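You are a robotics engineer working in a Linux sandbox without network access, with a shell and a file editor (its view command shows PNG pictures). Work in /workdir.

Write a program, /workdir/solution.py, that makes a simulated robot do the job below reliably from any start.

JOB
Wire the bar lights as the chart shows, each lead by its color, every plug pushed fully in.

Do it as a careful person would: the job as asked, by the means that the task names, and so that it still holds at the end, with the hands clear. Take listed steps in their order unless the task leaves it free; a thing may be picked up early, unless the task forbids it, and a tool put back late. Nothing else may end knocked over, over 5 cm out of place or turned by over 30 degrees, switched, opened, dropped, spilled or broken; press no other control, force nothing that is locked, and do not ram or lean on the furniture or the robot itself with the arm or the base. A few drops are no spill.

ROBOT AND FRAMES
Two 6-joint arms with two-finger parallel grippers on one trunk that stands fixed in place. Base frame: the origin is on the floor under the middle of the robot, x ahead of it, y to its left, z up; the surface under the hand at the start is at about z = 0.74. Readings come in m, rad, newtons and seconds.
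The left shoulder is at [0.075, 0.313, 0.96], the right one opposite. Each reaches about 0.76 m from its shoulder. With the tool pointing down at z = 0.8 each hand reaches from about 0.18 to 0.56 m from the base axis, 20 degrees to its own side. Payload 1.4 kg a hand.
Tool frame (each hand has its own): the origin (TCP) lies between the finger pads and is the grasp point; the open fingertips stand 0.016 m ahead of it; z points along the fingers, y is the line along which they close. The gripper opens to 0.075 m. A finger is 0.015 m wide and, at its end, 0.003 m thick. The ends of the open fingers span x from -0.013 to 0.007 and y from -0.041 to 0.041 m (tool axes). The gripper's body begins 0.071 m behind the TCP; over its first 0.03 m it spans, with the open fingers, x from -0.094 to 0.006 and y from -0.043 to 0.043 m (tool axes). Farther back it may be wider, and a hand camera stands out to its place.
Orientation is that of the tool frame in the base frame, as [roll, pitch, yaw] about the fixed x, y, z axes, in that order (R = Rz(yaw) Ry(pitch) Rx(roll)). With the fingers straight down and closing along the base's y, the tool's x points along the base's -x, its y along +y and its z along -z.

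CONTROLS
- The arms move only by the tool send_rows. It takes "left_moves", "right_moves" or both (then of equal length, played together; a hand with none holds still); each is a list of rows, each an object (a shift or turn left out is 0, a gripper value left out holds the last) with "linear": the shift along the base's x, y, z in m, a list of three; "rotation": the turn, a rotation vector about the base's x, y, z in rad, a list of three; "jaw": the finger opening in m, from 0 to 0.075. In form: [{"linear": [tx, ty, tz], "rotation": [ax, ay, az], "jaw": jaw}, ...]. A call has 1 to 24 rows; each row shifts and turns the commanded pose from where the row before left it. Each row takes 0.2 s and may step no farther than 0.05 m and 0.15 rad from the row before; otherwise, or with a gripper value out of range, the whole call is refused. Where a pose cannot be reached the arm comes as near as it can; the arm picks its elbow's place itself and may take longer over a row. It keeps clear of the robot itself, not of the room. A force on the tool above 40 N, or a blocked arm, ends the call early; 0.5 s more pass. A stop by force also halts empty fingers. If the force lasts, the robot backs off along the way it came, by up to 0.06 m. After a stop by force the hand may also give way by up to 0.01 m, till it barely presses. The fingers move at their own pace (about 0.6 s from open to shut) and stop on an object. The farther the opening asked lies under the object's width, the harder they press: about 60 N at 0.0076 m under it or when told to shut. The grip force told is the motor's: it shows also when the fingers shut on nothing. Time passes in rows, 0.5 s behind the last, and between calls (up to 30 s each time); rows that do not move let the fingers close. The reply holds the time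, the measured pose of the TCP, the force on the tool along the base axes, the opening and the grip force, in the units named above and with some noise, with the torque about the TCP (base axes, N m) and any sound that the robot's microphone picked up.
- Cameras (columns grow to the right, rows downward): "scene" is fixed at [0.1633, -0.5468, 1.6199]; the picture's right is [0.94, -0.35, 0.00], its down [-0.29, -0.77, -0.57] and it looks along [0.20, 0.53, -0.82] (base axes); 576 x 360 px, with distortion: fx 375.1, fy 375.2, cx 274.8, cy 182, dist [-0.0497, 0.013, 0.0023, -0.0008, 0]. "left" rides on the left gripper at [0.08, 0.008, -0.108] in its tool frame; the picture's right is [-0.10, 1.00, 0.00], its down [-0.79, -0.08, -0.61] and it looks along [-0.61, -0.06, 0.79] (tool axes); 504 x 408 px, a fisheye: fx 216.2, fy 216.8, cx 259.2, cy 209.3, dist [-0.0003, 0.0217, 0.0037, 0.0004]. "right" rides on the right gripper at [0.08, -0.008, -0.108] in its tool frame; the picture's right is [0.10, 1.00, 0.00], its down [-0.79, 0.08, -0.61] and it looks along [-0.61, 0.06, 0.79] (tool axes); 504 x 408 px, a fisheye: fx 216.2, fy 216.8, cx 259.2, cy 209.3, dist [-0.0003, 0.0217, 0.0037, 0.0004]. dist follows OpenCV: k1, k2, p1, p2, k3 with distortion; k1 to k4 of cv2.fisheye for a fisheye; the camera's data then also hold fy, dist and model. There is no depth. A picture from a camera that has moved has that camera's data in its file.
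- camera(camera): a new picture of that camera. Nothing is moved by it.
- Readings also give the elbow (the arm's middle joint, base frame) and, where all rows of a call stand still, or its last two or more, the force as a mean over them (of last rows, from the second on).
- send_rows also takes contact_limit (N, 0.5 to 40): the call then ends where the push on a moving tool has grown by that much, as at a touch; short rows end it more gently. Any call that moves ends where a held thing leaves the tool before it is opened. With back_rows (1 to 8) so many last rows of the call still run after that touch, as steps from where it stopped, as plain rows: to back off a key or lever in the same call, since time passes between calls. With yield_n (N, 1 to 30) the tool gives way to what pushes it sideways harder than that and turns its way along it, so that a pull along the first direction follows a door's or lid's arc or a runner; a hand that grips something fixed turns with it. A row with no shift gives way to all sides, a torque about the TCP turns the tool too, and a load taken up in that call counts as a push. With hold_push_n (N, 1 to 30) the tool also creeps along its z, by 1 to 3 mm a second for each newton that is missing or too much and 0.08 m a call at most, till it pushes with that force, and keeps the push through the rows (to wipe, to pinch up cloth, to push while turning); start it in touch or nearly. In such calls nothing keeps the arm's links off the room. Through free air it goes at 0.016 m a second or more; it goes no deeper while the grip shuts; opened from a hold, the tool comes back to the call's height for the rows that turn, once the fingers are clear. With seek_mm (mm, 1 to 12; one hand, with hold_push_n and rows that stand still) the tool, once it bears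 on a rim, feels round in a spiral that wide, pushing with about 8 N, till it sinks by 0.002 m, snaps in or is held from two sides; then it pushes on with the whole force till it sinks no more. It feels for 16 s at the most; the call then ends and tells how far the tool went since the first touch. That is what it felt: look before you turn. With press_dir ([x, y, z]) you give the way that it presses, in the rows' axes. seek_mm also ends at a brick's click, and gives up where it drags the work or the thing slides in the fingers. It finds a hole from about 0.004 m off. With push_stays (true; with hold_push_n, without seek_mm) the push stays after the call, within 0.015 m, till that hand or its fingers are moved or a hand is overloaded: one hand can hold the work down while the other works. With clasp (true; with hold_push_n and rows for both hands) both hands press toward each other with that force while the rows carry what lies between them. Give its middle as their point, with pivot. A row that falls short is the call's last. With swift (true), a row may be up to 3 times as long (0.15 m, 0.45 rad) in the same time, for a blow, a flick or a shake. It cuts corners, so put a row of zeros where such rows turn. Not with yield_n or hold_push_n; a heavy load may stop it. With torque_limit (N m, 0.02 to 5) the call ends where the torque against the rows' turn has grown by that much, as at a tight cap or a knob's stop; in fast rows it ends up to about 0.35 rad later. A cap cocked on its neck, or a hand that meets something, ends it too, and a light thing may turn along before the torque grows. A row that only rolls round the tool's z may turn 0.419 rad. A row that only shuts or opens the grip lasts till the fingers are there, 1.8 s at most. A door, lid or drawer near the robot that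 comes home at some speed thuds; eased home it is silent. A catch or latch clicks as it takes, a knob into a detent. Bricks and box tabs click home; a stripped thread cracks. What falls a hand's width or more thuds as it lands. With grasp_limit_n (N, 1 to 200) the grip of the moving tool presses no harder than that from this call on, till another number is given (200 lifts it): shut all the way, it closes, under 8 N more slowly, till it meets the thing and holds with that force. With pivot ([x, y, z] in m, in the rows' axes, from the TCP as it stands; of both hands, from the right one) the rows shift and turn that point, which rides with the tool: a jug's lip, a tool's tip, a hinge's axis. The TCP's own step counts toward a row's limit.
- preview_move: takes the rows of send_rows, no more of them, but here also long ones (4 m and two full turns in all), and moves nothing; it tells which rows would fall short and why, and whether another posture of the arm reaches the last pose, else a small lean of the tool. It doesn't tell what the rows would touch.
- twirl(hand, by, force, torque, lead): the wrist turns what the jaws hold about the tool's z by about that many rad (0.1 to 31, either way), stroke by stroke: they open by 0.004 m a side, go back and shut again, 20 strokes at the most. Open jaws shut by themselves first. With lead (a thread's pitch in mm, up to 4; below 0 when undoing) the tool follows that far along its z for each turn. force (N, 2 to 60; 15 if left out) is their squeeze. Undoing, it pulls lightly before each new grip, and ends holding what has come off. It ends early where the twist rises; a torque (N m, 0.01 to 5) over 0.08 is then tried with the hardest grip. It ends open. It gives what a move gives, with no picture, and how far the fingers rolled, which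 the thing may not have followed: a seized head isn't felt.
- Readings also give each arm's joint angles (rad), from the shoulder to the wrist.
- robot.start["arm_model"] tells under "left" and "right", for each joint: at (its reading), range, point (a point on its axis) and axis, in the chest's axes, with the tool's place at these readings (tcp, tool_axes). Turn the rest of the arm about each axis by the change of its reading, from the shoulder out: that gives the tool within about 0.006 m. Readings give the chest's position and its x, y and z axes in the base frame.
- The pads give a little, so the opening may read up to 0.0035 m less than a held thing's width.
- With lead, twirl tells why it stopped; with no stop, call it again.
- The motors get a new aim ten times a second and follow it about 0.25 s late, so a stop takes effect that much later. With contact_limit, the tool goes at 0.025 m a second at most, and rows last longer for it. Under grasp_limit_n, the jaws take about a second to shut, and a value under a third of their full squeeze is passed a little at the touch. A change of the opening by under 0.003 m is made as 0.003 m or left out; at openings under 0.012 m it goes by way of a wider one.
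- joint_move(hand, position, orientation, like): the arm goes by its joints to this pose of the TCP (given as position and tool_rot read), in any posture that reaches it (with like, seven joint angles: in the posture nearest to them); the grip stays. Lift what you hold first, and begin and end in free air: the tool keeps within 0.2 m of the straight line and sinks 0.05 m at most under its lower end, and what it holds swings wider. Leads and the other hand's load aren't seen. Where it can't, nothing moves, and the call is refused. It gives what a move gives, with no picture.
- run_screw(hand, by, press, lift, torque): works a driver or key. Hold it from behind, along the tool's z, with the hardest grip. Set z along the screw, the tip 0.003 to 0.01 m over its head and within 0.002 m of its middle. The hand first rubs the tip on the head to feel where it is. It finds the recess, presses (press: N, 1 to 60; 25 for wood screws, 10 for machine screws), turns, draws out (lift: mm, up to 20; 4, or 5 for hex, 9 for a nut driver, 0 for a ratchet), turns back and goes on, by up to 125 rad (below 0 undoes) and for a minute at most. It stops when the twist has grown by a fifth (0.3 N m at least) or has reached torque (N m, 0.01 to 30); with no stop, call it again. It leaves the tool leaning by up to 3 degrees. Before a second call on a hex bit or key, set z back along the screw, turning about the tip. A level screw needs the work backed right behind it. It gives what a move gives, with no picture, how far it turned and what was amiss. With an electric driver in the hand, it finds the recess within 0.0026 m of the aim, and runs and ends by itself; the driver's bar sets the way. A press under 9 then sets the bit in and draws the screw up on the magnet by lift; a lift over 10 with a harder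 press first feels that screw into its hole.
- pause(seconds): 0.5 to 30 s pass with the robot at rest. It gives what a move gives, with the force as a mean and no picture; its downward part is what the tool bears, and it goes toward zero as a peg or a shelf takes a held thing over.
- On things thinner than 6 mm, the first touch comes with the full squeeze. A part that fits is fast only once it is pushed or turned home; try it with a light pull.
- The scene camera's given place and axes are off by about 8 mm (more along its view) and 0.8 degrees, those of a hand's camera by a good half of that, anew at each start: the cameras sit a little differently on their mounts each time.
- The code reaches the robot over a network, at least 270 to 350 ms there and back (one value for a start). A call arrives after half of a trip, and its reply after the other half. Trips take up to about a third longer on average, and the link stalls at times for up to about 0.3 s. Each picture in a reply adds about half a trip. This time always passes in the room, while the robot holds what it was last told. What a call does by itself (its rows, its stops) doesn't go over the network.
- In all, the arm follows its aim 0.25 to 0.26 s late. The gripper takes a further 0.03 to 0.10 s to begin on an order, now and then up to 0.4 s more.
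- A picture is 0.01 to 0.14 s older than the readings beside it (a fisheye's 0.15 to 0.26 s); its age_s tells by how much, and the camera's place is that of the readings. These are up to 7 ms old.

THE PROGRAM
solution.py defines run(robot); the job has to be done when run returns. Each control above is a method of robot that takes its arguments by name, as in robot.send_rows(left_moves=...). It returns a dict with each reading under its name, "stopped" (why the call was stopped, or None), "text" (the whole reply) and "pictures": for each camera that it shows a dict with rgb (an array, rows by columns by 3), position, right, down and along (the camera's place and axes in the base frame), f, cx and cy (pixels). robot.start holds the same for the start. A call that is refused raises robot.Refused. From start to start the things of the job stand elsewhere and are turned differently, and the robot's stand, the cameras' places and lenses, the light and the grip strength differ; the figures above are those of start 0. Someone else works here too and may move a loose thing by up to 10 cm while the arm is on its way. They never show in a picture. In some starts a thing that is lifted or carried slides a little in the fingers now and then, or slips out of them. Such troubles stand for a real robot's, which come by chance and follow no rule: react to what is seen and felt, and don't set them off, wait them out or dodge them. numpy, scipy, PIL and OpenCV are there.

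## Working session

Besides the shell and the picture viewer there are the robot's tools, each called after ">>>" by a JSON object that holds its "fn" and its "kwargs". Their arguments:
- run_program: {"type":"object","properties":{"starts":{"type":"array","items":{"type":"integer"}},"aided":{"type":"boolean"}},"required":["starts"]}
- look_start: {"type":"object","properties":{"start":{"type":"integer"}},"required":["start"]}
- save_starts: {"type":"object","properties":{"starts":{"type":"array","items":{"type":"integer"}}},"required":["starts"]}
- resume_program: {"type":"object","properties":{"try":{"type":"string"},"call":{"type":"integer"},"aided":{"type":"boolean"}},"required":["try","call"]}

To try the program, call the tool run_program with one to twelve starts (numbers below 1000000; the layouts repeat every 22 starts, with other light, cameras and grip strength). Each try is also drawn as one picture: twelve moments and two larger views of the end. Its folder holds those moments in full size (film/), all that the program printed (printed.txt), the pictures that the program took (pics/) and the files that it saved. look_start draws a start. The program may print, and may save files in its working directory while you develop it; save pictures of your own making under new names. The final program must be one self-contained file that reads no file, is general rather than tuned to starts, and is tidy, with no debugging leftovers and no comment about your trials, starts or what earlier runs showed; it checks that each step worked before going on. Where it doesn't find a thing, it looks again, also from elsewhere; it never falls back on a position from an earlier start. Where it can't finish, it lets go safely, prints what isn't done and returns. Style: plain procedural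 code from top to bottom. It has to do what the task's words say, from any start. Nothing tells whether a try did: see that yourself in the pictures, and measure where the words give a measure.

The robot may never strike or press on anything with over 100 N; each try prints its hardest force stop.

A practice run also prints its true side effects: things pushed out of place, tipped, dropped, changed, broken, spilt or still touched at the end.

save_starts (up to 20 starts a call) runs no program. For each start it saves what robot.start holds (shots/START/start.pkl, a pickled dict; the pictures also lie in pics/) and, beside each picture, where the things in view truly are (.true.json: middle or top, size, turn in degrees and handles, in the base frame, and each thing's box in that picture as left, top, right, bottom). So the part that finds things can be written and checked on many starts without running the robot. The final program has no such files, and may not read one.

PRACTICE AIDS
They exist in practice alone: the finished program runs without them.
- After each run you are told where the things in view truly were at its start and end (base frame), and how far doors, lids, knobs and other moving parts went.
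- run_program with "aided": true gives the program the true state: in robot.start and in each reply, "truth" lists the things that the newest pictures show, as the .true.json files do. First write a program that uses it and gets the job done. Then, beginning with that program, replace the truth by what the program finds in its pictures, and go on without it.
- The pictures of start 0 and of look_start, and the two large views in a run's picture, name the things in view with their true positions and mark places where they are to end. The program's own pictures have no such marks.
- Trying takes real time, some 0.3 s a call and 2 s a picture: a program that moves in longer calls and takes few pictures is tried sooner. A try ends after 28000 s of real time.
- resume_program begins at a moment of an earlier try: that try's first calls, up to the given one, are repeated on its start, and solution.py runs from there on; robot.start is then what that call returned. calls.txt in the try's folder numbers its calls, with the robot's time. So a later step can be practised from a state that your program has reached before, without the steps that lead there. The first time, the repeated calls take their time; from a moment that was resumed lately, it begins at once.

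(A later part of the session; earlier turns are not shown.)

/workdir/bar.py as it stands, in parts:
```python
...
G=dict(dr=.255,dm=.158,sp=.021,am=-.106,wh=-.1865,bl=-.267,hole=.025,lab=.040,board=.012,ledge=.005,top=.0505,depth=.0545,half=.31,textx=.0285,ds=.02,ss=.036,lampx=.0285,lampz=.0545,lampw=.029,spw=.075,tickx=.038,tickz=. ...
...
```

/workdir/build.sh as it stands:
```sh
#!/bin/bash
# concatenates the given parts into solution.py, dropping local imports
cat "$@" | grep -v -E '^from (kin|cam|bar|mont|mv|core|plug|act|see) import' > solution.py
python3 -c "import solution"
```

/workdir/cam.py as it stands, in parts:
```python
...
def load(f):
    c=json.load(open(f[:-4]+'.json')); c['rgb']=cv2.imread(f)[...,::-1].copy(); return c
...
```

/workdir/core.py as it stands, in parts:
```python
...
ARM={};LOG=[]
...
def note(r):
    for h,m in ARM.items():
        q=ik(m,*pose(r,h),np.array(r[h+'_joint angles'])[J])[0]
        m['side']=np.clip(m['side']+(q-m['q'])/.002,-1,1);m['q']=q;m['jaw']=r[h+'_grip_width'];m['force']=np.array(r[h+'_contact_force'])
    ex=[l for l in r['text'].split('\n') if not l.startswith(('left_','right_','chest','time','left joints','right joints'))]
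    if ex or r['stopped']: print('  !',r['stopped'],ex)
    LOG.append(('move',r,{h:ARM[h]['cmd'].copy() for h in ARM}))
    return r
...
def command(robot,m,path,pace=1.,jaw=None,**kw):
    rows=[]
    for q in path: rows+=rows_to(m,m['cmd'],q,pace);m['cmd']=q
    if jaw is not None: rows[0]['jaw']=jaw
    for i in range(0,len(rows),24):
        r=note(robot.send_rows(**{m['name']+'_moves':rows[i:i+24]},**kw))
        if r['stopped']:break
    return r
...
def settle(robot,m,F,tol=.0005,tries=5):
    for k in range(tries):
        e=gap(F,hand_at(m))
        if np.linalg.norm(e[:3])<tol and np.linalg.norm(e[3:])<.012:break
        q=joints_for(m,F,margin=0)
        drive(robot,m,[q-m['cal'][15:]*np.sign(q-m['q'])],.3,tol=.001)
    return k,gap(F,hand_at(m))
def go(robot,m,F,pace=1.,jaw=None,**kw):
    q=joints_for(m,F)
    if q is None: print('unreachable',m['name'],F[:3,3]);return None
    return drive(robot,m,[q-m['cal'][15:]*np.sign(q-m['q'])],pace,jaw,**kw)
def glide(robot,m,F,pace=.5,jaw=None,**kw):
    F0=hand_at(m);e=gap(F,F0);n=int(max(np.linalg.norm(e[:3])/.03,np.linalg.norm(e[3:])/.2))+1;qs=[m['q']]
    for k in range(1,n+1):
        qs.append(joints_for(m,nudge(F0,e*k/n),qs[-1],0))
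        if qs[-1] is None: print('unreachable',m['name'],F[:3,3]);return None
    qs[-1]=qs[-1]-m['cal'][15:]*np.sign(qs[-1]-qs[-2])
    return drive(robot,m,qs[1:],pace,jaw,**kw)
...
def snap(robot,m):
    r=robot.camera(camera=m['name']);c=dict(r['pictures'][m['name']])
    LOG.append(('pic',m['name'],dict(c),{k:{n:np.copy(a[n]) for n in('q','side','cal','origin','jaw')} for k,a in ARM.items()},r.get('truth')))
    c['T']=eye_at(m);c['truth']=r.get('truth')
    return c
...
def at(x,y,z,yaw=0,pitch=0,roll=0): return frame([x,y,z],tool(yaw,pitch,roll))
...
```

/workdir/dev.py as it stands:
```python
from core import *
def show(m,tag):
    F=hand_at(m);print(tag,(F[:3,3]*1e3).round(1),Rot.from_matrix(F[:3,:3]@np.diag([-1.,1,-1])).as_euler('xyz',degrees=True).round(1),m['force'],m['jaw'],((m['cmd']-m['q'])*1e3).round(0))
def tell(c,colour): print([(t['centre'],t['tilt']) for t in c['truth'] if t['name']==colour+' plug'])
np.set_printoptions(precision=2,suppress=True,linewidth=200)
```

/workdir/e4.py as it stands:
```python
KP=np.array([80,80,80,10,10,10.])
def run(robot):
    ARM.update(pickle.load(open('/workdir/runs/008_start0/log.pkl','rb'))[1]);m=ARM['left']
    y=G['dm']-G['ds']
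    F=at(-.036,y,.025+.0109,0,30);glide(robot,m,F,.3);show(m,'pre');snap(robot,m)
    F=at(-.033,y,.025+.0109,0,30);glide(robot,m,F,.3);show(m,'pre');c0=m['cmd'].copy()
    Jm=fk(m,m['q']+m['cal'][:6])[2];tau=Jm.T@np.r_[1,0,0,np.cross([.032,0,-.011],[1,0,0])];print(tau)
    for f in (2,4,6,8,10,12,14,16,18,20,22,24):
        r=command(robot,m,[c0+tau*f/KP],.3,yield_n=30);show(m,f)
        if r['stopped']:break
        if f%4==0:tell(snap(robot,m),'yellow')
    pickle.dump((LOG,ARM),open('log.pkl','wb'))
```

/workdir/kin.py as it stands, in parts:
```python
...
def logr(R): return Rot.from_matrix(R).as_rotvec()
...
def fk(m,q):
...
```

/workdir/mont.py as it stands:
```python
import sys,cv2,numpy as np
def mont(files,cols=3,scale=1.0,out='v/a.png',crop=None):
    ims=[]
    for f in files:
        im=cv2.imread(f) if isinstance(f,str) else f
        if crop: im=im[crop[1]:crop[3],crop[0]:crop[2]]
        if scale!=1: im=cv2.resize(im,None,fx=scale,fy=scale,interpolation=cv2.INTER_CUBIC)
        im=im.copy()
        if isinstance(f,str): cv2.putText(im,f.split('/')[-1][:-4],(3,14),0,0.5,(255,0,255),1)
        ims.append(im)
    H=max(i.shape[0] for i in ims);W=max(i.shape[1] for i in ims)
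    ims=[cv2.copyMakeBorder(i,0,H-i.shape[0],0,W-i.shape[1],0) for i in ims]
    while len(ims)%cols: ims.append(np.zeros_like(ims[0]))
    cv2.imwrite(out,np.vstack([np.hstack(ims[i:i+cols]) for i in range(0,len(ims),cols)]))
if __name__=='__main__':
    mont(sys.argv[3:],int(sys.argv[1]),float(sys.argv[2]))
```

>>> {"fn": "resume_program", "kwargs": {"try": "008_start0", "call": 43, "aided": true}}

```text
start 0: the program ran to its end; ended at 75 s after 11 calls; force stops 0; side effects: ul yellow lead a is still touched; picture: runs/012_start0/film.png
truly, at the start (base frame, m): black lead middle [0.344, 0.192, 0.743]; black plug middle [0.345, 0.384, 0.746], turned -31.0 degrees; black plug middle [0.343, 0.001, 0.746], turned -9.0 degrees; yellow lead middle [0.41, 0.105, 0.743]; yellow plug middle [0.4, 0.296, 0.746], turned -36.0 degrees; yellow plug middle [0.421, -0.087, 0.746], turned -55.0 degrees; green lead middle [0.568, 0.192, 0.744]; green plug middle [0.572, 0.383, 0.746], turned -104.0 degrees; green plug middle [0.592, 0.002, 0.746], turned -80.0 degrees; red lead middle [0.577, 0.119, 0.743]; red plug middle [0.581, 0.308, 0.746], turned -172.0 degrees; red plug middle [0.544, -0.069, 0.746], turned 7.0 degrees; blue lead middle [0.618, 0.089, 0.743]; blue plug middle [0.619, 0.28, 0.746], turned 13.0 degrees; blue plug middle [0.618, -0.103, 0.746], turned 11.0 degrees; brown mailer left front ear middle [0.327, -0.493, 0.741], turned to -0.0 degrees (shut 90.0, open 0.0)
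truly, at the end (base frame, m): black lead middle [0.344, 0.192, 0.743]; black plug middle [0.345, 0.384, 0.746], turned -21.0 degrees; black plug middle [0.343, 0.001, 0.746], turned 31.0 degrees; yellow lead middle [0.371, 0.089, 0.747]; yellow plug middle [0.443, 0.218, 0.765], turned 109.0 degrees; yellow plug middle [0.418, -0.086, 0.746], turned -156.0 degrees; green lead middle [0.568, 0.192, 0.744]; green plug middle [0.572, 0.383, 0.746], turned -104.0 degrees; green plug middle [0.592, 0.002, 0.746], turned -80.0 degrees; red lead middle [0.577, 0.119, 0.743]; red plug middle [0.581, 0.308, 0.746], turned -172.0 degrees; red plug middle [0.544, -0.069, 0.746], turned 7.0 degrees; blue lead middle [0.618, 0.089, 0.743]; blue plug middle [0.619, 0.28, 0.746], turned 13.0 degrees; blue plug middle [0.618, -0.103, 0.746], turned 11.0 degrees; brown mailer left front ear middle [0.327, -0.493, 0.741], turned to -0.0 degrees (shut 90.0, open 0.0)
truly, parts that move: brown mailer left front ear turns from 90 (shut) to 0 (open) degrees: -0 at the start, -0 to -0 on the way, -0 at the end
pre [-37.7 138.   35.2] [ -0.4 -29.7   0.4] [-0.8 -0.7  0.5] 0.011 [ -3.  10. -10.   3. -10.  -8.]
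pre [-34.1 137.2  35.7] [  0.3 -29.8  -0.4] [-4.3  2.5  2.2] 0.011 [  3.  11. -11.   0.   5.  -6.]
[-0.09 -0.19 -0.42 -0.23  0.04 -0.  ]
2 [-33.4 137.2  36.3] [  0.4 -29.8  -0.5] [-3.   0.6 -0.1] 0.011 [  2.   5. -16. -52.  12.  -5.]
4 [-32.  137.6  36.4] [  0.6 -30.   -0.7] [-2.1 -0.1 -1.4] 0.011 [  1.  -2. -24. -94.  16.  -2.]
[([0.443, 0.218, 0.765], 90), ([0.418, -0.086, 0.746], 90)]
6 [-30.7 138.   35.9] [  0.8 -30.3  -0.6] [-7.5  1.1 -0.8] 0.011 [  -3.   -9.  -34. -134.   19.   -3.]
8 [-29.6 137.7  36.1] [  0.8 -30.5  -0.7] [-8.2  1.8 -2.1] 0.011 [  -3.  -16.  -43. -178.   27.   -1.]
[([0.445, 0.218, 0.765], 90), ([0.418, -0.086, 0.746], 90)]
10 [-28.9 137.7  36.3] [  0.8 -30.6  -0.8] [-8.9  1.6 -1.7] 0.011 [  -5.  -21.  -52. -224.   34.    1.]
  ! stopped in row 2 (left hand): the arm was blocked; the commanded pose is now the measured one ['stops so far: 1', 'stopped in row 2 (left hand): the arm was blocked; the commanded pose is now the measured one']
12 [-32.7 138.1  36.4] [  0.9 -29.6  -1. ] [-2.2 -0.7  2.1] 0.011 [  -8.  -23.  -60. -296.   47.    2.]
```

```bash
cd /workdir; sed -i 's/yield_n=30)/hold_push_n=max(1,f-2),press_dir=[1,0,0])/; s/show(m,f)/show(m,(f,r["time"]))/' e4.py
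./build.sh kin.py cam.py bar.py core.py plug.py dev.py e4.py
```

```text
(no output)
```

>>> {"fn": "resume_program", "kwargs": {"try": "008_start0", "call": 43, "aided": true}}

```text
start 0: the program ran to its end; ended at 77 s after 13 calls; force stops 0; side effects: ul yellow lead a is still touched; picture: runs/013_start0/film.png
truly, at the start (base frame, m): black lead middle [0.344, 0.192, 0.743]; black plug middle [0.345, 0.384, 0.746], turned -31.0 degrees; black plug middle [0.343, 0.001, 0.746], turned -9.0 degrees; yellow lead middle [0.41, 0.105, 0.743]; yellow plug middle [0.4, 0.296, 0.746], turned -36.0 degrees; yellow plug middle [0.421, -0.087, 0.746], turned -55.0 degrees; green lead middle [0.568, 0.192, 0.744]; green plug middle [0.572, 0.383, 0.746], turned -104.0 degrees; green plug middle [0.592, 0.002, 0.746], turned -80.0 degrees; red lead middle [0.577, 0.119, 0.743]; red plug middle [0.581, 0.308, 0.746], turned -172.0 degrees; red plug middle [0.544, -0.069, 0.746], turned 7.0 degrees; blue lead middle [0.618, 0.089, 0.743]; blue plug middle [0.619, 0.28, 0.746], turned 13.0 degrees; blue plug middle [0.618, -0.103, 0.746], turned 11.0 degrees; brown mailer left front ear middle [0.327, -0.493, 0.741], turned to -0.0 degrees (shut 90.0, open 0.0)
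truly, at the end (base frame, m): black lead middle [0.344, 0.192, 0.743]; black plug middle [0.345, 0.384, 0.746], turned -22.0 degrees; black plug middle [0.343, 0.001, 0.746], turned 33.0 degrees; yellow lead middle [0.372, 0.089, 0.748]; yellow plug middle [0.446, 0.218, 0.766], turned 134.0 degrees; yellow plug middle [0.418, -0.086, 0.746], turned -166.0 degrees; green lead middle [0.568, 0.192, 0.744]; green plug middle [0.572, 0.383, 0.746], turned -104.0 degrees; green plug middle [0.592, 0.002, 0.746], turned -80.0 degrees; red lead middle [0.577, 0.119, 0.743]; red plug middle [0.581, 0.308, 0.746], turned -172.0 degrees; red plug middle [0.544, -0.069, 0.746], turned 7.0 degrees; blue lead middle [0.618, 0.089, 0.743]; blue plug middle [0.619, 0.28, 0.746], turned 13.0 degrees; blue plug middle [0.618, -0.103, 0.746], turned 11.0 degrees; brown mailer left front ear middle [0.327, -0.493, 0.741], turned to -0.0 degrees (shut 90.0, open 0.0)
truly, parts that move: brown mailer left front ear turns from 90 (shut) to 0 (open) degrees: -0 at the start, -0 to -0 on the way, -0 at the end
pre [-37.7 138.   35.2] [ -0.4 -29.7   0.4] [-0.8 -0.7  0.5] 0.011 [ -3.  10. -10.   3. -10.  -8.]
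pre [-34.1 137.2  35.7] [  0.3 -29.8  -0.4] [-4.3  2.5  2.2] 0.011 [  3.  11. -11.   0.   5.  -6.]
[-0.09 -0.19 -0.42 -0.23  0.04 -0.  ]
(2, 66.9) [-31.8 137.   36.4] [  0.5 -29.8  -0.6] [-5.6  0.6 -1.7] 0.011 [  5.   1.  -8. -56.  11.  -3.]
(4, 68.2) [-30.3 137.4  36.2] [  0.7 -29.8  -0.8] [-8.9  1.8 -0.4] 0.011 [   3.   -8.  -11. -107.   17.   -1.]
[([0.445, 0.218, 0.765], 90), ([0.418, -0.086, 0.746], 90)]
(6, 70.0) [-29.5 137.5  36.4] [  0.8 -29.8  -0.7] [-9.8  1.8  1.3] 0.011 [   1.  -15.  -17. -156.   22.   -1.]
(8, 71.2) [-27.7 137.8  36.2] [  1.  -30.   -0.9] [-11.7   2.2   0.9] 0.011 [  -1.  -24.  -23. -200.   28.    3.]
[([0.446, 0.218, 0.765], 90), ([0.418, -0.086, 0.746], 90)]
(10, 73.0) [-26.5 137.7  36.9] [  1.  -30.   -0.9] [-12.9   2.   -0.2] 0.011 [  -3.  -30.  -28. -251.   35.    2.]
(12, 74.3) [-25.2 137.9  36.6] [  1.1 -30.2  -0.8] [-14.6   1.1   2.1] 0.011 [  -5.  -38.  -36. -294.   40.    2.]
[([0.447, 0.218, 0.765], 89), ([0.418, -0.086, 0.746], 90)]
  ! stopped in row 2 (left hand): the arm was blocked; the commanded pose is now the measured one ['stops so far: 1', 'stopped in row 2 (left hand): the arm was blocked; the commanded pose is now the measured one']
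(14, 76.8) [-29.8 138.4  37.1] [  1.4 -28.4  -1.2] [ 0.2 -0.8 -0.4] 0.011 [  -9.  -42.  -31. -390.   54.    4.]
```

```bash
cd /workdir; cat > e4.py <<'EOF'
KP=np.array([80,80,80,10,10,10.])
def run(robot):
    ARM.update(pickle.load(open('/workdir/runs/008_start0/log.pkl','rb'))[1]);m=ARM['left'];o=ARM['right']
    y=G['dm']-G['ds']
    go(robot,o,at(-.1,-.15,.15,60,30));go(robot,o,at(-.045,-.03,.06,70,35));
    F=at(-.036,y,.025+.0109,0,30);glide(robot,m,F,.3);show(m,'pre');snap(robot,m);snap(robot,o)
    F=at(-.033,y,.025+.0109,0,30);glide(robot,m,F,.3);show(m,'pre');c0=m['cmd'].copy()
    Jm=fk(m,m['q']+m['cal'][:6])[2];tau=Jm.T@np.r_[1,0,0,np.cross([.032,0,-.011],[1,0,0])];d=(Jm@(tau/KP));print(d*1e3);d=d[:3]/np.linalg.norm(d[:3])
    r=command(robot,m,[c0+tau*10/KP],.2);show(m,10)
    for k in range(2):
        r=note(robot.pause(seconds=8));show(m,r['time']);tell(snap(robot,m),'yellow')
    for f in (10,12,14,16,18,20):
        r=note(robot.send_rows(left_moves=[{}]*8,hold_push_n=f,press_dir=list(d)));show(m,f);tell(snap(robot,m),'yellow');snap(robot,o)
    pickle.dump((LOG,ARM),open('log.pkl','wb'))
EOF
./build.sh kin.py cam.py bar.py core.py plug.py dev.py e4.py
```

```text
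(no output)
```

>>> {"fn": "resume_program", "kwargs": {"try": "008_start0", "call": 43, "aided": true}}

```text
start 0: the program ran to its end; ended at 115 s after 29 calls; force stops 0; side effects: ul yellow lead a is still touched; picture: runs/014_start0/film.png
truly, at the start (base frame, m): black lead middle [0.344, 0.192, 0.743]; black plug middle [0.345, 0.384, 0.746], turned -31.0 degrees; black plug middle [0.343, 0.001, 0.746], turned -9.0 degrees; yellow lead middle [0.41, 0.105, 0.743]; yellow plug middle [0.4, 0.296, 0.746], turned -36.0 degrees; yellow plug middle [0.421, -0.087, 0.746], turned -55.0 degrees; green lead middle [0.568, 0.192, 0.744]; green plug middle [0.572, 0.383, 0.746], turned -104.0 degrees; green plug middle [0.592, 0.002, 0.746], turned -80.0 degrees; red lead middle [0.577, 0.119, 0.743]; red plug middle [0.581, 0.308, 0.746], turned -172.0 degrees; red plug middle [0.544, -0.069, 0.746], turned 7.0 degrees; blue lead middle [0.618, 0.089, 0.743]; blue plug middle [0.619, 0.28, 0.746], turned 13.0 degrees; blue plug middle [0.618, -0.103, 0.746], turned 11.0 degrees; brown mailer left front ear middle [0.327, -0.493, 0.741], turned to -0.0 degrees (shut 90.0, open 0.0)
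truly, at the end (base frame, m): black lead middle [0.344, 0.192, 0.743]; black plug middle [0.345, 0.384, 0.746], turned -14.0 degrees; black plug middle [0.343, 0.001, 0.746], turned 27.0 degrees; yellow lead middle [0.375, 0.088, 0.758]; yellow plug middle [0.448, 0.218, 0.772], turned 167.0 degrees; yellow plug middle [0.418, -0.086, 0.746], turned 173.0 degrees; green lead middle [0.568, 0.192, 0.744]; green plug middle [0.592, 0.002, 0.746], turned -80.0 degrees; red lead middle [0.577, 0.119, 0.743]; red plug middle [0.581, 0.308, 0.746], turned -172.0 degrees; red plug middle [0.544, -0.069, 0.746], turned 7.0 degrees; blue lead middle [0.618, 0.089, 0.743]; blue plug middle [0.619, 0.28, 0.746], turned 13.0 degrees; blue plug middle [0.618, -0.103, 0.746], turned 11.0 degrees; red breaker middle [0.46, 0.48, 0.774], turned -90.0 degrees; yellow breaker middle [0.57, 0.48, 0.774], turned -90.0 degrees
truly, parts that move: brown mailer left front ear turns from 90 (shut) to 0 (open) degrees: -0 at the start, -0 to -0 on the way, -0 at the end
pre [-36.2 138.4  36. ] [ -0.3 -29.8   0.4] [-3.3  0.8  1.8] 0.011 [ -2.  10.  -6.   1. -10.  -6.]
pre [-33.6 137.6  35.7] [  0.  -29.8  -0.2] [-3.8  1.2  0.8] 0.011 [ 6.  9. -4. -5. 10. -4.]
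[  8.03  -0.92   4.11  -4.38 -30.94   2.92]
10 [-28.3 138.6  36.1] [  0.6 -30.8  -0.4] [-9.9  0.1 -1.7] 0.011 [  -3.  -21.  -51. -221.   35.    0.]
82.9 [-28.  138.5  36.1] [  0.6 -30.9  -0.4] [-7.5  0.9 -2.9] 0.011 [  -3.  -22.  -50. -220.   34.    0.]
[([0.445, 0.218, 0.765], 90), ([0.418, -0.086, 0.746], 90)]
92.2 [-27.8 138.5  36. ] [  0.6 -30.9  -0.4] [-9.4  0.7 -1.6] 0.011 [  -3.  -23.  -49. -220.   35.    1.]
[([0.446, 0.218, 0.765], 90), ([0.418, -0.086, 0.746], 90)]
10 [-25.7 138.3  37. ] [  1.2 -29.2  -0.8] [-12.4   1.5  -1.1] 0.011 [  -3.  -38.   -3. -283.   33.    2.]
[([0.447, 0.218, 0.766], 89), ([0.418, -0.086, 0.746], 90)]
12 [-24.5 138.   38.3] [  1.8 -27.1  -1.1] [-15.2   2.    0.2] 0.011 [  -2.  -55.   50. -357.   34.    4.]
[([0.447, 0.218, 0.766], 86), ([0.418, -0.086, 0.746], 90)]
14 [-23.1 137.8  39.7] [  2.4 -24.5  -1.4] [-16.8   0.9  -1. ] 0.011 [   0.  -78.  115. -444.   38.    5.]
[([0.447, 0.218, 0.767], 84), ([0.418, -0.086, 0.746], 90)]
16 [-21.6 137.4  40.8] [  2.7 -21.8  -1.5] [-19.2   0.5  -0.8] 0.011 [   2. -106.  183. -531.   43.    5.]
[([0.447, 0.218, 0.768], 81), ([0.418, -0.086, 0.746], 90)]
  ! stopped in row 8 (left hand): the arm was blocked; the commanded pose is now the measured one ['stops so far: 1', 'stopped in row 8 (left hand): the arm was blocked; the commanded pose is now the measured one']
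18 [-26.2 137.1  42. ] [  3.  -17.2  -1.9] [-0.7  0.5 -2.9] 0.011 [   4. -140.  265. -658.   56.    8.]
[([0.447, 0.218, 0.769], 77), ([0.418, -0.086, 0.746], 90)]
  ! None ['stops so far: 1']
20 [-21.5 137.2  45.5] [ 4.2 -9.5 -2.2] [-8.9  0.6 -4.7] 0.011 [  10. -251.  489. -907.   65.   12.]
[([0.448, 0.218, 0.772], 69), ([0.418, -0.086, 0.746], 90)]
```

```bash
cd /workdir; python3 -c "
from mont import *
import glob
f=sorted(glob.glob('runs/014_start0/pics/*right.png'));print(f)
ims=[cv2.imread(x)[::-1,::-1] for x in f[1:]]
cv2.imwrite('v/b.png',ims[1])
mont(ims[:6],3,4,crop=(190,140,320,250))"
```

```text
['runs/014_start0/pics/060_right.png', 'runs/014_start0/pics/072_right.png', 'runs/014_start0/pics/076_right.png', 'runs/014_start0/pics/079_right.png', 'runs/014_start0/pics/083_right.png', 'runs/014_start0/pics/086_right.png', 'runs/014_start0/pics/090_right.png']
```

View /workdir/v/a.png

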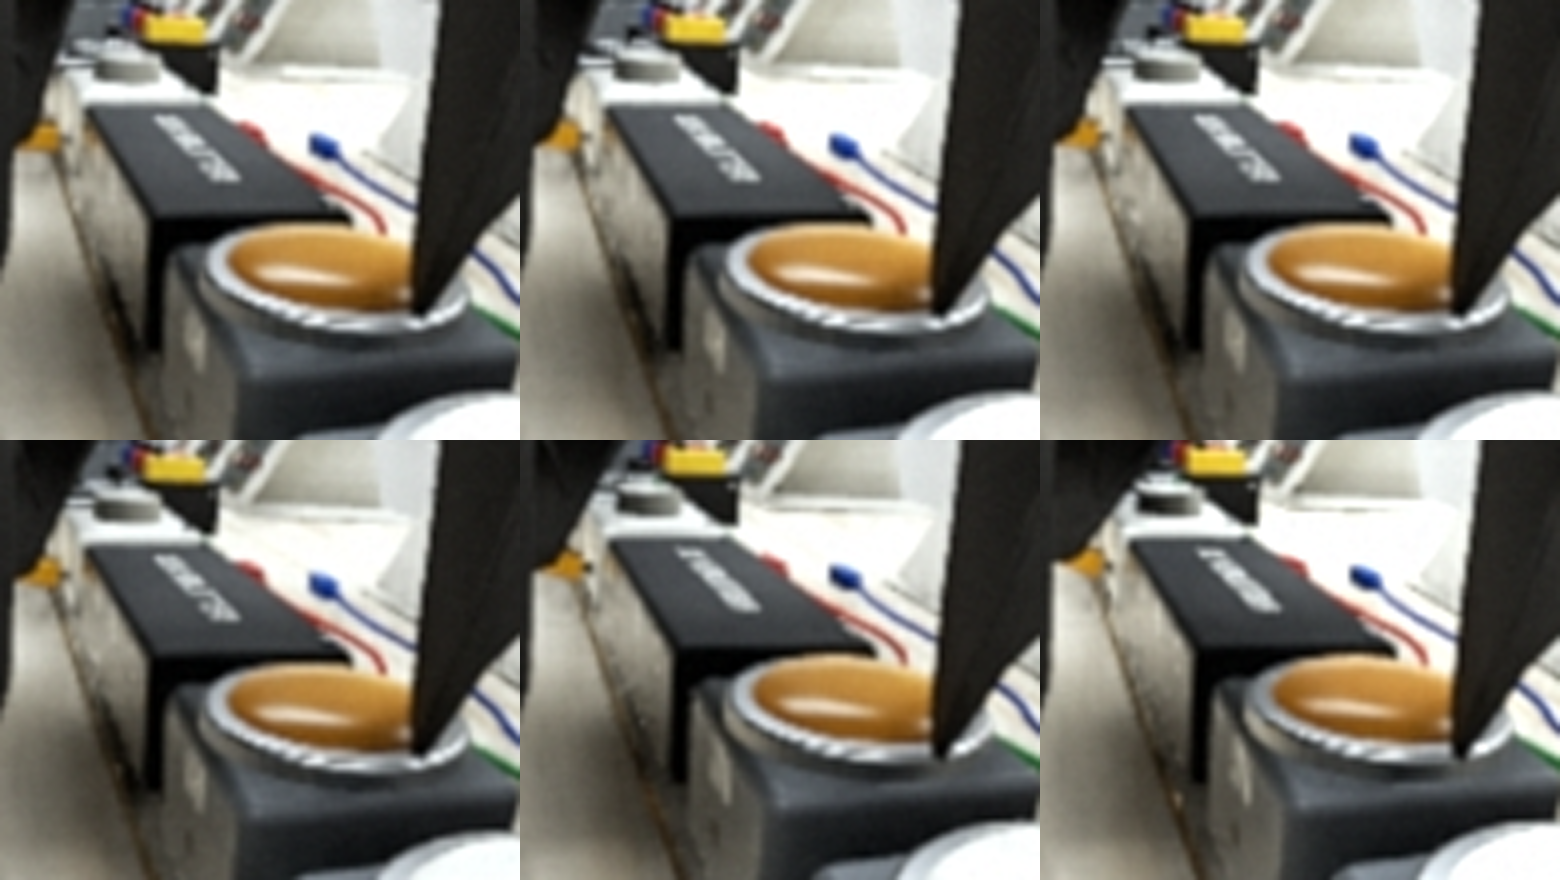

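```bash
cd /workdir; cat > e4.py <<'EOF'
KP=np.array([80,80,80,10,10,10.])
def run(robot):
    ARM.update(pickle.load(open('/workdir/runs/008_start0/log.pkl','rb'))[1]);m=ARM['left']
    y=G['dm']-G['ds']
    F=at(-.038,y,.025+.0109+.002,0,35);glide(robot,m,F,.3);show(m,'pre')
    F=at(-.034,y,.025+.0109-.003,0,35);glide(robot,m,F,.3);settle(robot,m,F,.0007,2);show(m,'pre');tell(snap(robot,m),'yellow');c0=m['cmd'].copy()
    Jm=fk(m,m['q']+m['cal'][:6])[2];tau=Jm.T@np.r_[1,0,0,np.cross([.032,0,-.008],[1,0,0])];d=(Jm@(tau/KP));print(d*1e3);d=d[:3]/np.linalg.norm(d[:3])
    for f in (4,8,10):
        r=command(robot,m,[c0+tau*f/KP],.2);show(m,f);tell(snap(robot,m),'yellow')
    for f in (10,12,14,16,18):
        r=note(robot.send_rows(left_moves=[{}]*8,hold_push_n=f,press_dir=list(d)));show(m,f);tell(snap(robot,m),'yellow')
        if r['stopped']:break
    pickle.dump((LOG,ARM),open('log.pkl','wb'))
EOF
./build.sh kin.py cam.py bar.py core.py plug.py dev.py e4.py
```

```text
(no output)
```

>>> {"fn": "resume_program", "kwargs": {"try": "008_start0", "call": 43, "aided": true}}

```text
start 0: the program ran to its end; ended at 90 s after 21 calls; force stops 0; side effects: ul yellow lead a is still touched; picture: runs/015_start0/film.png
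truly, at the start (base frame, m): black lead middle [0.344, 0.192, 0.743]; black plug middle [0.345, 0.384, 0.746], turned -31.0 degrees; black plug middle [0.343, 0.001, 0.746], turned -9.0 degrees; yellow lead middle [0.41, 0.105, 0.743]; yellow plug middle [0.4, 0.296, 0.746], turned -36.0 degrees; yellow plug middle [0.421, -0.087, 0.746], turned -55.0 degrees; green lead middle [0.568, 0.192, 0.744]; green plug middle [0.572, 0.383, 0.746], turned -104.0 degrees; green plug middle [0.592, 0.002, 0.746], turned -80.0 degrees; red lead middle [0.577, 0.119, 0.743]; red plug middle [0.581, 0.308, 0.746], turned -172.0 degrees; red plug middle [0.544, -0.069, 0.746], turned 7.0 degrees; blue lead middle [0.618, 0.089, 0.743]; blue plug middle [0.619, 0.28, 0.746], turned 13.0 degrees; blue plug middle [0.618, -0.103, 0.746], turned 11.0 degrees; brown mailer left front ear middle [0.327, -0.493, 0.741], turned to -0.0 degrees (shut 90.0, open 0.0)
truly, at the end (base frame, m): black lead middle [0.344, 0.192, 0.743]; black plug middle [0.345, 0.384, 0.746], turned -7.0 degrees; black plug middle [0.343, 0.001, 0.746], turned 8.0 degrees; yellow lead middle [0.374, 0.088, 0.75]; yellow plug middle [0.451, 0.218, 0.767], turned 158.0 degrees; yellow plug middle [0.418, -0.086, 0.746], turned -165.0 degrees; green lead middle [0.568, 0.192, 0.744]; green plug middle [0.572, 0.383, 0.746], turned -104.0 degrees; green plug middle [0.592, 0.002, 0.746], turned -80.0 degrees; red lead middle [0.577, 0.119, 0.743]; red plug middle [0.581, 0.308, 0.746], turned -172.0 degrees; red plug middle [0.544, -0.069, 0.746], turned 7.0 degrees; blue lead middle [0.618, 0.089, 0.743]; blue plug middle [0.619, 0.28, 0.746], turned 13.0 degrees; blue plug middle [0.618, -0.103, 0.746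], turned 11.0 degrees; brown mailer left front ear middle [0.327, -0.493, 0.741], turned to -0.0 degrees (shut 90.0, open 0.0)
truly, parts that move: brown mailer left front ear turns from 90 (shut) to 0 (open) degrees: -0 at the start, -0 to -0 on the way, -0 at the end
pre [-38.8 136.6  36.8] [ -0.1 -34.8  -0.2] [ 3.  -0.9 -2. ] 0.011 [  4. -19.   8. -13.  11.  -2.]
pre [-35.  138.   32.8] [ -0.1 -34.5  -0. ] [-2.7 -1.4  5.9] 0.011 [ -1.  13.  12. -26.  16.   8.]
[([0.442, 0.218, 0.763], 95), ([0.418, -0.086, 0.746], 90)]
[  7.65  -0.92   4.46  -4.66 -29.85   3.03]
4 [-33.3 138.3  32.4] [ -0.2 -35.2   0.5] [-5.8 -0.4  1.3] 0.011 [ -7.   1. -13. -96.  24.   3.]
[([0.444, 0.218, 0.763], 95), ([0.418, -0.086, 0.746], 90)]
8 [-31.3 138.1  32.8] [ -0.3 -35.8   0.7] [-7.6  0.2 -1.2] 0.011 [ -10.  -10.  -37. -171.   36.    1.]
[([0.445, 0.218, 0.763], 96), ([0.418, -0.086, 0.746], 90)]
10 [-30.1 137.9  33.1] [ -0.5 -36.    0.9] [-9.3  0.4  0.1] 0.011 [ -11.  -17.  -45. -214.   43.   -0.]
[([0.445, 0.218, 0.763], 96), ([0.418, -0.086, 0.746], 90)]
10 [-27.6 137.6  34.2] [  0.1 -34.4   0.6] [-12.8  -0.1   0.3] 0.011 [ -11.  -26.   -2. -277.   42.   -0.]
[([0.447, 0.218, 0.763], 94), ([0.418, -0.086, 0.746], 90)]
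12 [-25.9 137.6  35.3] [  0.8 -32.5   0.2] [-15.1   0.4  -1.1] 0.011 [ -10.  -38.   45. -348.   43.    2.]
[([0.447, 0.218, 0.764], 92), ([0.418, -0.086, 0.746], 90)]
14 [-24.6 137.7  36.9] [  1.4 -30.1  -0.1] [-17.   -0.8   0.4] 0.011 [  -8.  -52.  101. -432.   47.    3.]
[([0.448, 0.218, 0.765], 90), ([0.418, -0.086, 0.746], 90)]
  ! None ['heard: snap']
16 [-19.4 137.7  37.8] [  1.6 -28.   -0.2] [-19.2   0.6   2.1] 0.011 [  -2.  -79.  171. -512.   54.    5.]
[([0.452, 0.218, 0.766], 87), ([0.418, -0.086, 0.746], 90)]
18 [-17.9 137.7  39. ] [  2.3 -24.6  -0.6] [-21.    0.4   1. ] 0.011 [   0. -110.  253. -623.   59.    8.]
[([0.451, 0.218, 0.767], 84), ([0.418, -0.086, 0.746], 90)]
```

```bash
cd /workdir; cat > e4.py <<'EOF'
KP=np.array([80,80,80,10,10,10.])
def run(robot):
    ARM.update(pickle.load(open('/workdir/runs/008_start0/log.pkl','rb'))[1]);m=ARM['left']
    y=G['dm']-G['ds']
    F=at(-.036,y,.025+.0109,0,30);glide(robot,m,F,.3)
    F=at(-.033,y,.025+.0109,0,30);glide(robot,m,F,.3);show(m,'pre');c0=m['cmd'].copy()
    Jm=fk(m,m['q']+m['cal'][:6])[2];tau=Jm.T@np.r_[1,0,0,np.cross([.032,0,-.011],[1,0,0])];D=(Jm@(tau/KP));d=D[:3]/np.linalg.norm(D[:3])
    r=command(robot,m,[c0+tau*9/KP],.2);show(m,9)
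    for f in (11,13,15,17,19,21,23,25):
        r=note(robot.send_rows(left_moves=[{'rotation':list(D[3:]*.45)}]*4,hold_push_n=f,press_dir=list(d)));show(m,f)
        if r['stopped']:break
    tell(snap(robot,m),'yellow')
    m['cmd']=m['q'].copy();glide(robot,m,at(-.024,y,.036,0,30),.3);show(m,'again');c0=m['cmd'].copy()
    for f in (5,8,11,14,17,20,23):
        r=command(robot,m,[c0+tau*f/KP],.2,swift=True);show(m,('swift',f))
        if r['stopped']:break
    tell(snap(robot,m),'yellow')
    pickle.dump((LOG,ARM),open('log.pkl','wb'))
EOF
./build.sh kin.py cam.py bar.py core.py plug.py dev.py e4.py
```

```text
(no output)
```

>>> {"fn": "resume_program", "kwargs": {"try": "008_start0", "call": 43, "aided": true}}

```text
start 0: the program ran to its end; ended at 90 s after 17 calls; force stops 1, the hardest at 40 N; side effects: ul yellow lead a is still touched; picture: runs/016_start0/film.png
truly, at the start (base frame, m): black lead middle [0.344, 0.192, 0.743]; black plug middle [0.345, 0.384, 0.746], turned -31.0 degrees; black plug middle [0.343, 0.001, 0.746], turned -9.0 degrees; yellow lead middle [0.41, 0.105, 0.743]; yellow plug middle [0.4, 0.296, 0.746], turned -36.0 degrees; yellow plug middle [0.421, -0.087, 0.746], turned -55.0 degrees; green lead middle [0.568, 0.192, 0.744]; green plug middle [0.572, 0.383, 0.746], turned -104.0 degrees; green plug middle [0.592, 0.002, 0.746], turned -80.0 degrees; red lead middle [0.577, 0.119, 0.743]; red plug middle [0.581, 0.308, 0.746], turned -172.0 degrees; red plug middle [0.544, -0.069, 0.746], turned 7.0 degrees; blue lead middle [0.618, 0.089, 0.743]; blue plug middle [0.619, 0.28, 0.746], turned 13.0 degrees; blue plug middle [0.618, -0.103, 0.746], turned 11.0 degrees; brown mailer left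 front ear middle [0.327, -0.493, 0.741], turned to -0.0 degrees (shut 90.0, open 0.0)
truly, at the end (base frame, m): black lead middle [0.344, 0.192, 0.743]; black plug middle [0.345, 0.384, 0.746], turned -16.0 degrees; black plug middle [0.343, 0.001, 0.746], turned 22.0 degrees; yellow lead middle [0.374, 0.088, 0.747]; yellow plug middle [0.452, 0.218, 0.765], turned 148.0 degrees; yellow plug middle [0.418, -0.086, 0.746], turned -164.0 degrees; green lead middle [0.568, 0.192, 0.744]; green plug middle [0.572, 0.383, 0.746], turned -104.0 degrees; green plug middle [0.592, 0.002, 0.746], turned -80.0 degrees; red lead middle [0.577, 0.119, 0.743]; red plug middle [0.581, 0.308, 0.746], turned -172.0 degrees; red plug middle [0.544, -0.069, 0.746], turned 7.0 degrees; blue lead middle [0.618, 0.089, 0.743]; blue plug middle [0.619, 0.28, 0.746], turned 13.0 degrees; blue plug middle [0.618, -0.103, 0.746], turned 11.0 degrees; brown mailer left front ear middle [0.327, -0.493, 0.741], turned to -0.0 degrees (shut 90.0, open 0.0)
truly, parts that move: brown mailer left front ear turns from 90 (shut) to 0 (open) degrees: -0 at the start, -0 to -0 on the way, -0 at the end
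.6] [  0.2 -30.   -0.4] [-2.5  0.9  1. ] 0.011 [  2.  12. -14.   5.   5.  -7.]
9 [-29.2 137.6  36.4] [  0.6 -30.8  -0.6] [-6.3  0.4 -1. ] 0.011 [  -3.  -16.  -53. -193.   31.   -2.]
11 [-27.7 138.   36.2] [  0.8 -31.1  -0.7] [-8.6 -0.2 -1.1] 0.011 [  -3.  -19.  -52. -187.   27.    0.]
13 [-26.2 138.   36.1] [  0.9 -31.5  -0.6] [-13.9   0.5   2.7] 0.011 [  -3.  -21.  -52. -178.   25.   -0.]
  ! None ['heard: snap']
15 [-21.1 138.8  35.2] [  1.2 -32.8  -0.4] [-15.3   1.1   5.3] 0.011 [  -6.  -30.  -52. -149.   13.   -1.]
17 [-20.3 139.1  35.7] [  1.4 -32.9  -0.5] [-22.   2.  10.] 0.011 [  -7.  -30.  -50. -150.    9.    0.]
19 [-19.6 139.   35.6] [  1.7 -33.1  -0.6] [-27.1   2.2  16. ] 0.011 [  -9.  -32.  -49. -146.    5.    2.]
  ! stopped in row 4 (left hand): the force on the tool passed its limit at 40 N (the readings are from after the stop); the commanded pose is now the measured one ['stops so far: 1, the hardest at 40 N', 'stopped in row 4 (left hand): the force on the tool passed its limit at 40 N (the readings are from after the stop); the commanded pose is now the measured one']
21 [-25.4 138.6  35.5] [  2.2 -31.5  -1.3] [ 0.  -0.1 -2.6] 0.011 [ -14.  -28.  -44. -185.    5.    4.]
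[([0.451, 0.218, 0.765], 92), ([0.418, -0.086, 0.746], 90)]
  ! None ['stops so far: 1, the hardest at 40 N']
again [-24.9 137.5  35.6] [ -0.  -30.1   0.3] [-6.3  0.5  2.8] 0.011 [ -6.  13. -19.   9. -14.   1.]
  ! None ['stops so far: 1, the hardest at 40 N']
('swift', 5) [-23.5 137.7  35.9] [ -0.2 -30.3   0.7] [-12.    0.3   1.5] 0.011 [ -10.   -1.  -43. -105.    5.   -2.]
  ! None ['stops so far: 1, the hardest at 40 N']
('swift', 8) [-22.1 137.6  36. ] [ -0.2 -30.4   0.8] [-16.2   2.    4.9] 0.011 [ -13.  -11.  -54. -175.   14.   -4.]
  ! None ['stops so far: 1, the hardest at 40 N']
('swift', 11) [-20.8 137.7  36.4] [ -0.3 -30.6   0.8] [-17.3   1.1   3.1] 0.011 [ -15.  -19.  -67. -243.   26.   -4.]
  ! None ['stops so far: 1, the hardest at 40 N']
('swift', 14) [-20.2 138.1  36.6] [ -0.3 -30.8   0.8] [-19.9   0.1   2.9] 0.011 [ -17.  -25.  -84. -309.   38.   -1.]
  ! stopped in row 4 (left hand): the arm was blocked; the commanded pose is now the measured one ['stops so far: 2, the hardest at 40 N', 'stopped in row 4 (left hand): the arm was blocked; the commanded pose is now the measured one']
('swift', 17) [-24.4 138.2  36.6] [ -0.2 -29.6   0.4] [ 0.2 -0.3 -2.9] 0.011 [ -22.  -30.  -97. -406.   57.    2.]
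[([0.452, 0.218, 0.765], 90), ([0.418, -0.086, 0.746], 90)]
```

```bash
cd /workdir; cat > e4.py <<'EOF'
KP=np.array([80,80,80,10,10,10.])
def run(robot):
    ARM.update(pickle.load(open('/workdir/runs/008_start0/log.pkl','rb'))[1]);m=ARM['left']
    y=G['dm']-G['ds']
    F=at(-.036,y,.025+.0109,0,30);glide(robot,m,F,.3)
    for share in (1,.5,0):
        F=at(-.033 if share==1 else -.025,y,.025+.0109,0,30);glide(robot,m,F,.3);show(m,'pre');c0=m['cmd'].copy()
        Jm=fk(m,m['q']+m['cal'][:6])[2];tau=Jm.T@np.r_[1,0,0,np.cross([.032,0,-.011],[1,0,0])]
        r=command(robot,m,[c0+tau*9/KP],.2);show(m,9)
        for f in (12,15,18,21,24):
            a=fk(m,m['cmd']);m['cmd']=c0+tau*f/KP;b=fk(m,m['cmd']);d=(b[0]-a[0]);w=logr(b[1]@a[1].T);u=d/np.linalg.norm(d)
            r=note(robot.send_rows(left_moves=[{'rotation':list(w/4),'linear':list(d*share/4)}]*4+[{}]*(0 if share==1 else 4),hold_push_n=f*u[0],press_dir=list(u)));show(m,(share,f,round(f*u[0],1)))
            if r['stopped']:break
        tell(snap(robot,m),'yellow')
        if not r['stopped']:break
        m['cmd']=m['q'].copy()
    pickle.dump((LOG,ARM),open('log.pkl','wb'))
EOF
sed -i "s/'left joints','right joints'))\]/'left joints','right joints','stops so far','stopped in'))]/" core.py
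./build.sh kin.py cam.py bar.py core.py plug.py dev.py e4.py
```

```text
(no output)
```

>>> {"fn": "resume_program", "kwargs": {"try": "008_start0", "call": 43, "aided": true}}

```text
start 0: the program ran to its end; ended at 102 s after 20 calls; force stops 0; side effects: ul yellow lead a is still touched; picture: runs/017_start0/film.png
truly, at the start (base frame, m): black lead middle [0.344, 0.192, 0.743]; black plug middle [0.345, 0.384, 0.746], turned -31.0 degrees; black plug middle [0.343, 0.001, 0.746], turned -9.0 degrees; yellow lead middle [0.41, 0.105, 0.743]; yellow plug middle [0.4, 0.296, 0.746], turned -36.0 degrees; yellow plug middle [0.421, -0.087, 0.746], turned -55.0 degrees; green lead middle [0.568, 0.192, 0.744]; green plug middle [0.572, 0.383, 0.746], turned -104.0 degrees; green plug middle [0.592, 0.002, 0.746], turned -80.0 degrees; red lead middle [0.577, 0.119, 0.743]; red plug middle [0.581, 0.308, 0.746], turned -172.0 degrees; red plug middle [0.544, -0.069, 0.746], turned 7.0 degrees; blue lead middle [0.618, 0.089, 0.743]; blue plug middle [0.619, 0.28, 0.746], turned 13.0 degrees; blue plug middle [0.618, -0.103, 0.746], turned 11.0 degrees; brown mailer left front ear middle [0.327, -0.493, 0.741], turned to -0.0 degrees (shut 90.0, open 0.0)
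truly, at the end (base frame, m): black lead middle [0.344, 0.192, 0.743]; black plug middle [0.345, 0.384, 0.746], turned -23.0 degrees; black plug middle [0.343, 0.001, 0.746], turned 36.0 degrees; yellow lead middle [0.374, 0.089, 0.746]; yellow plug middle [0.451, 0.218, 0.764], turned 12.0 degrees; yellow plug middle [0.418, -0.086, 0.746], turned -164.0 degrees; green lead middle [0.568, 0.192, 0.744]; green plug middle [0.572, 0.383, 0.746], turned -104.0 degrees; green plug middle [0.592, 0.002, 0.746], turned -80.0 degrees; red lead middle [0.577, 0.119, 0.743]; red plug middle [0.581, 0.308, 0.746], turned -172.0 degrees; red plug middle [0.544, -0.069, 0.746], turned 7.0 degrees; blue lead middle [0.618, 0.089, 0.743]; blue plug middle [0.619, 0.28, 0.746], turned 13.0 degrees; blue plug middle [0.618, -0.103, 0.746], turned 11.0 degrees; brown mailer left front ear middle [0.327, -0.493, 0.741], turned to -0.0 degrees (shut 90.0, open 0.0)
truly, parts that move: brown mailer left front ear turns from 90 (shut) to 0 (open) degrees: -0 at the start, -0 to -0 on the way, -0 at the end
pre [-34.4 137.2  35.6] [  0.2 -30.   -0.4] [-2.   0.5  1. ] 0.011 [  2.  12. -14.   5.   5.  -7.]
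9 [-29.6 137.6  36.3] [  0.8 -30.6  -0.7] [-8.6  1.3 -1.4] 0.011 [  -4.  -17.  -49. -201.   31.   -1.]
(1, 12, np.float64(9.2)) [-26.  137.7  36.9] [  1.  -30.1  -0.7] [-13.1   0.3  -6.2] 0.011 [  -5.  -35.  -38. -296.   40.    0.]
  ! stopped in row 4 (left hand): the arm was blocked; the commanded pose is now the measured one []
(1, 15, np.float64(10.7)) [-30.2 137.7  37.2] [  1.2 -28.2  -1.1] [-0.7 -1.3 -1.4] 0.011 [  -9.  -45.  -33. -418.   61.    2.]
[([0.446, 0.218, 0.766], 88), ([0.418, -0.086, 0.746], 90)]
pre [-30.5 137.7  36. ] [  0.7 -28.7  -0.4] [-5.8 -0.5 11.8] 0.011 [-10.  16.  11. -45. -18.   4.]
9 [-26.3 138.   36.6] [ -0.1 -30.    0.5] [-12.3   0.2   7.9] 0.011 [ -14.   -6.  -44. -225.   20.   -1.]
  ! None ['heard: snap']
(0.5, 12, np.float64(9.2)) [-21.4 138.4  35.8] [ -0.7 -31.6   0.9] [-17.5   0.8   5.4] 0.011 [ -13.  -16.  -71. -251.   33.    1.]
(0.5, 15, np.float64(10.8)) [-20.4 138.3  35.9] [ -0.7 -31.9   1. ] [-21.7   0.6   5.8] 0.011 [ -16.  -24.  -89. -314.   42.   -0.]
  ! stopped in row 8 (left hand): the arm was blocked; the commanded pose is now the measured one []
(0.5, 18, np.float64(11.9)) [-24.9 138.5  35.8] [ -0.7 -30.9   0.8] [ 0.  -0.7 -1.6] 0.011 [ -21.  -27. -105. -408.   61.    3.]
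[([0.452, 0.218, 0.765], 91), ([0.418, -0.086, 0.746], 90)]
pre [-24.6 137.8  35.3] [ -0.2 -29.9   0.3] [-5.7  1.7  2.2] 0.011 [  4.  13. -12.   5.   8.  -9.]
9 [-21.7 138.7  36. ] [  0.2 -30.5   0. ] [-13.    1.4   2.3] 0.011 [  -4.  -12.  -54. -199.   32.   -5.]
(0, 12, np.float64(9.2)) [-21.4 139.3  35.7] [  0.7 -32.8   0.1] [-18.7   1.9   6. ] 0.011 [ -16.   -9. -111. -202.   24.   -8.]
(0, 15, np.float64(10.7)) [-21.1 139.4  34.9] [  0.8 -34.1   0.2] [-20.5   0.8   4.8] 0.011 [ -22.  -13. -151. -229.   26.   -9.]
(0, 18, np.float64(11.9)) [-20.7 139.6  34.9] [  0.6 -35.2   0.4] [-23.1   0.6   5.7] 0.011 [ -25.  -16. -186. -265.   35.   -9.]
(0, 21, np.float64(12.6)) [-19.9 139.6  34.7] [  0.6 -36.1   0.3] [-27.8   0.8   8.9] 0.011 [ -31.  -23. -215. -307.   41.   -7.]
  ! stopped in row 5 (left hand): the arm was blocked; the commanded pose is now the measured one []
(0, 24, np.float64(12.8)) [-26.  139.4  34.1] [  0.8 -34.8  -0.2] [ 0.3  0.7 -1.6] 0.011 [ -36.  -22. -233. -407.   60.   -3.]
[([0.451, 0.218, 0.764], 95), ([0.418, -0.086, 0.746], 90)]
```

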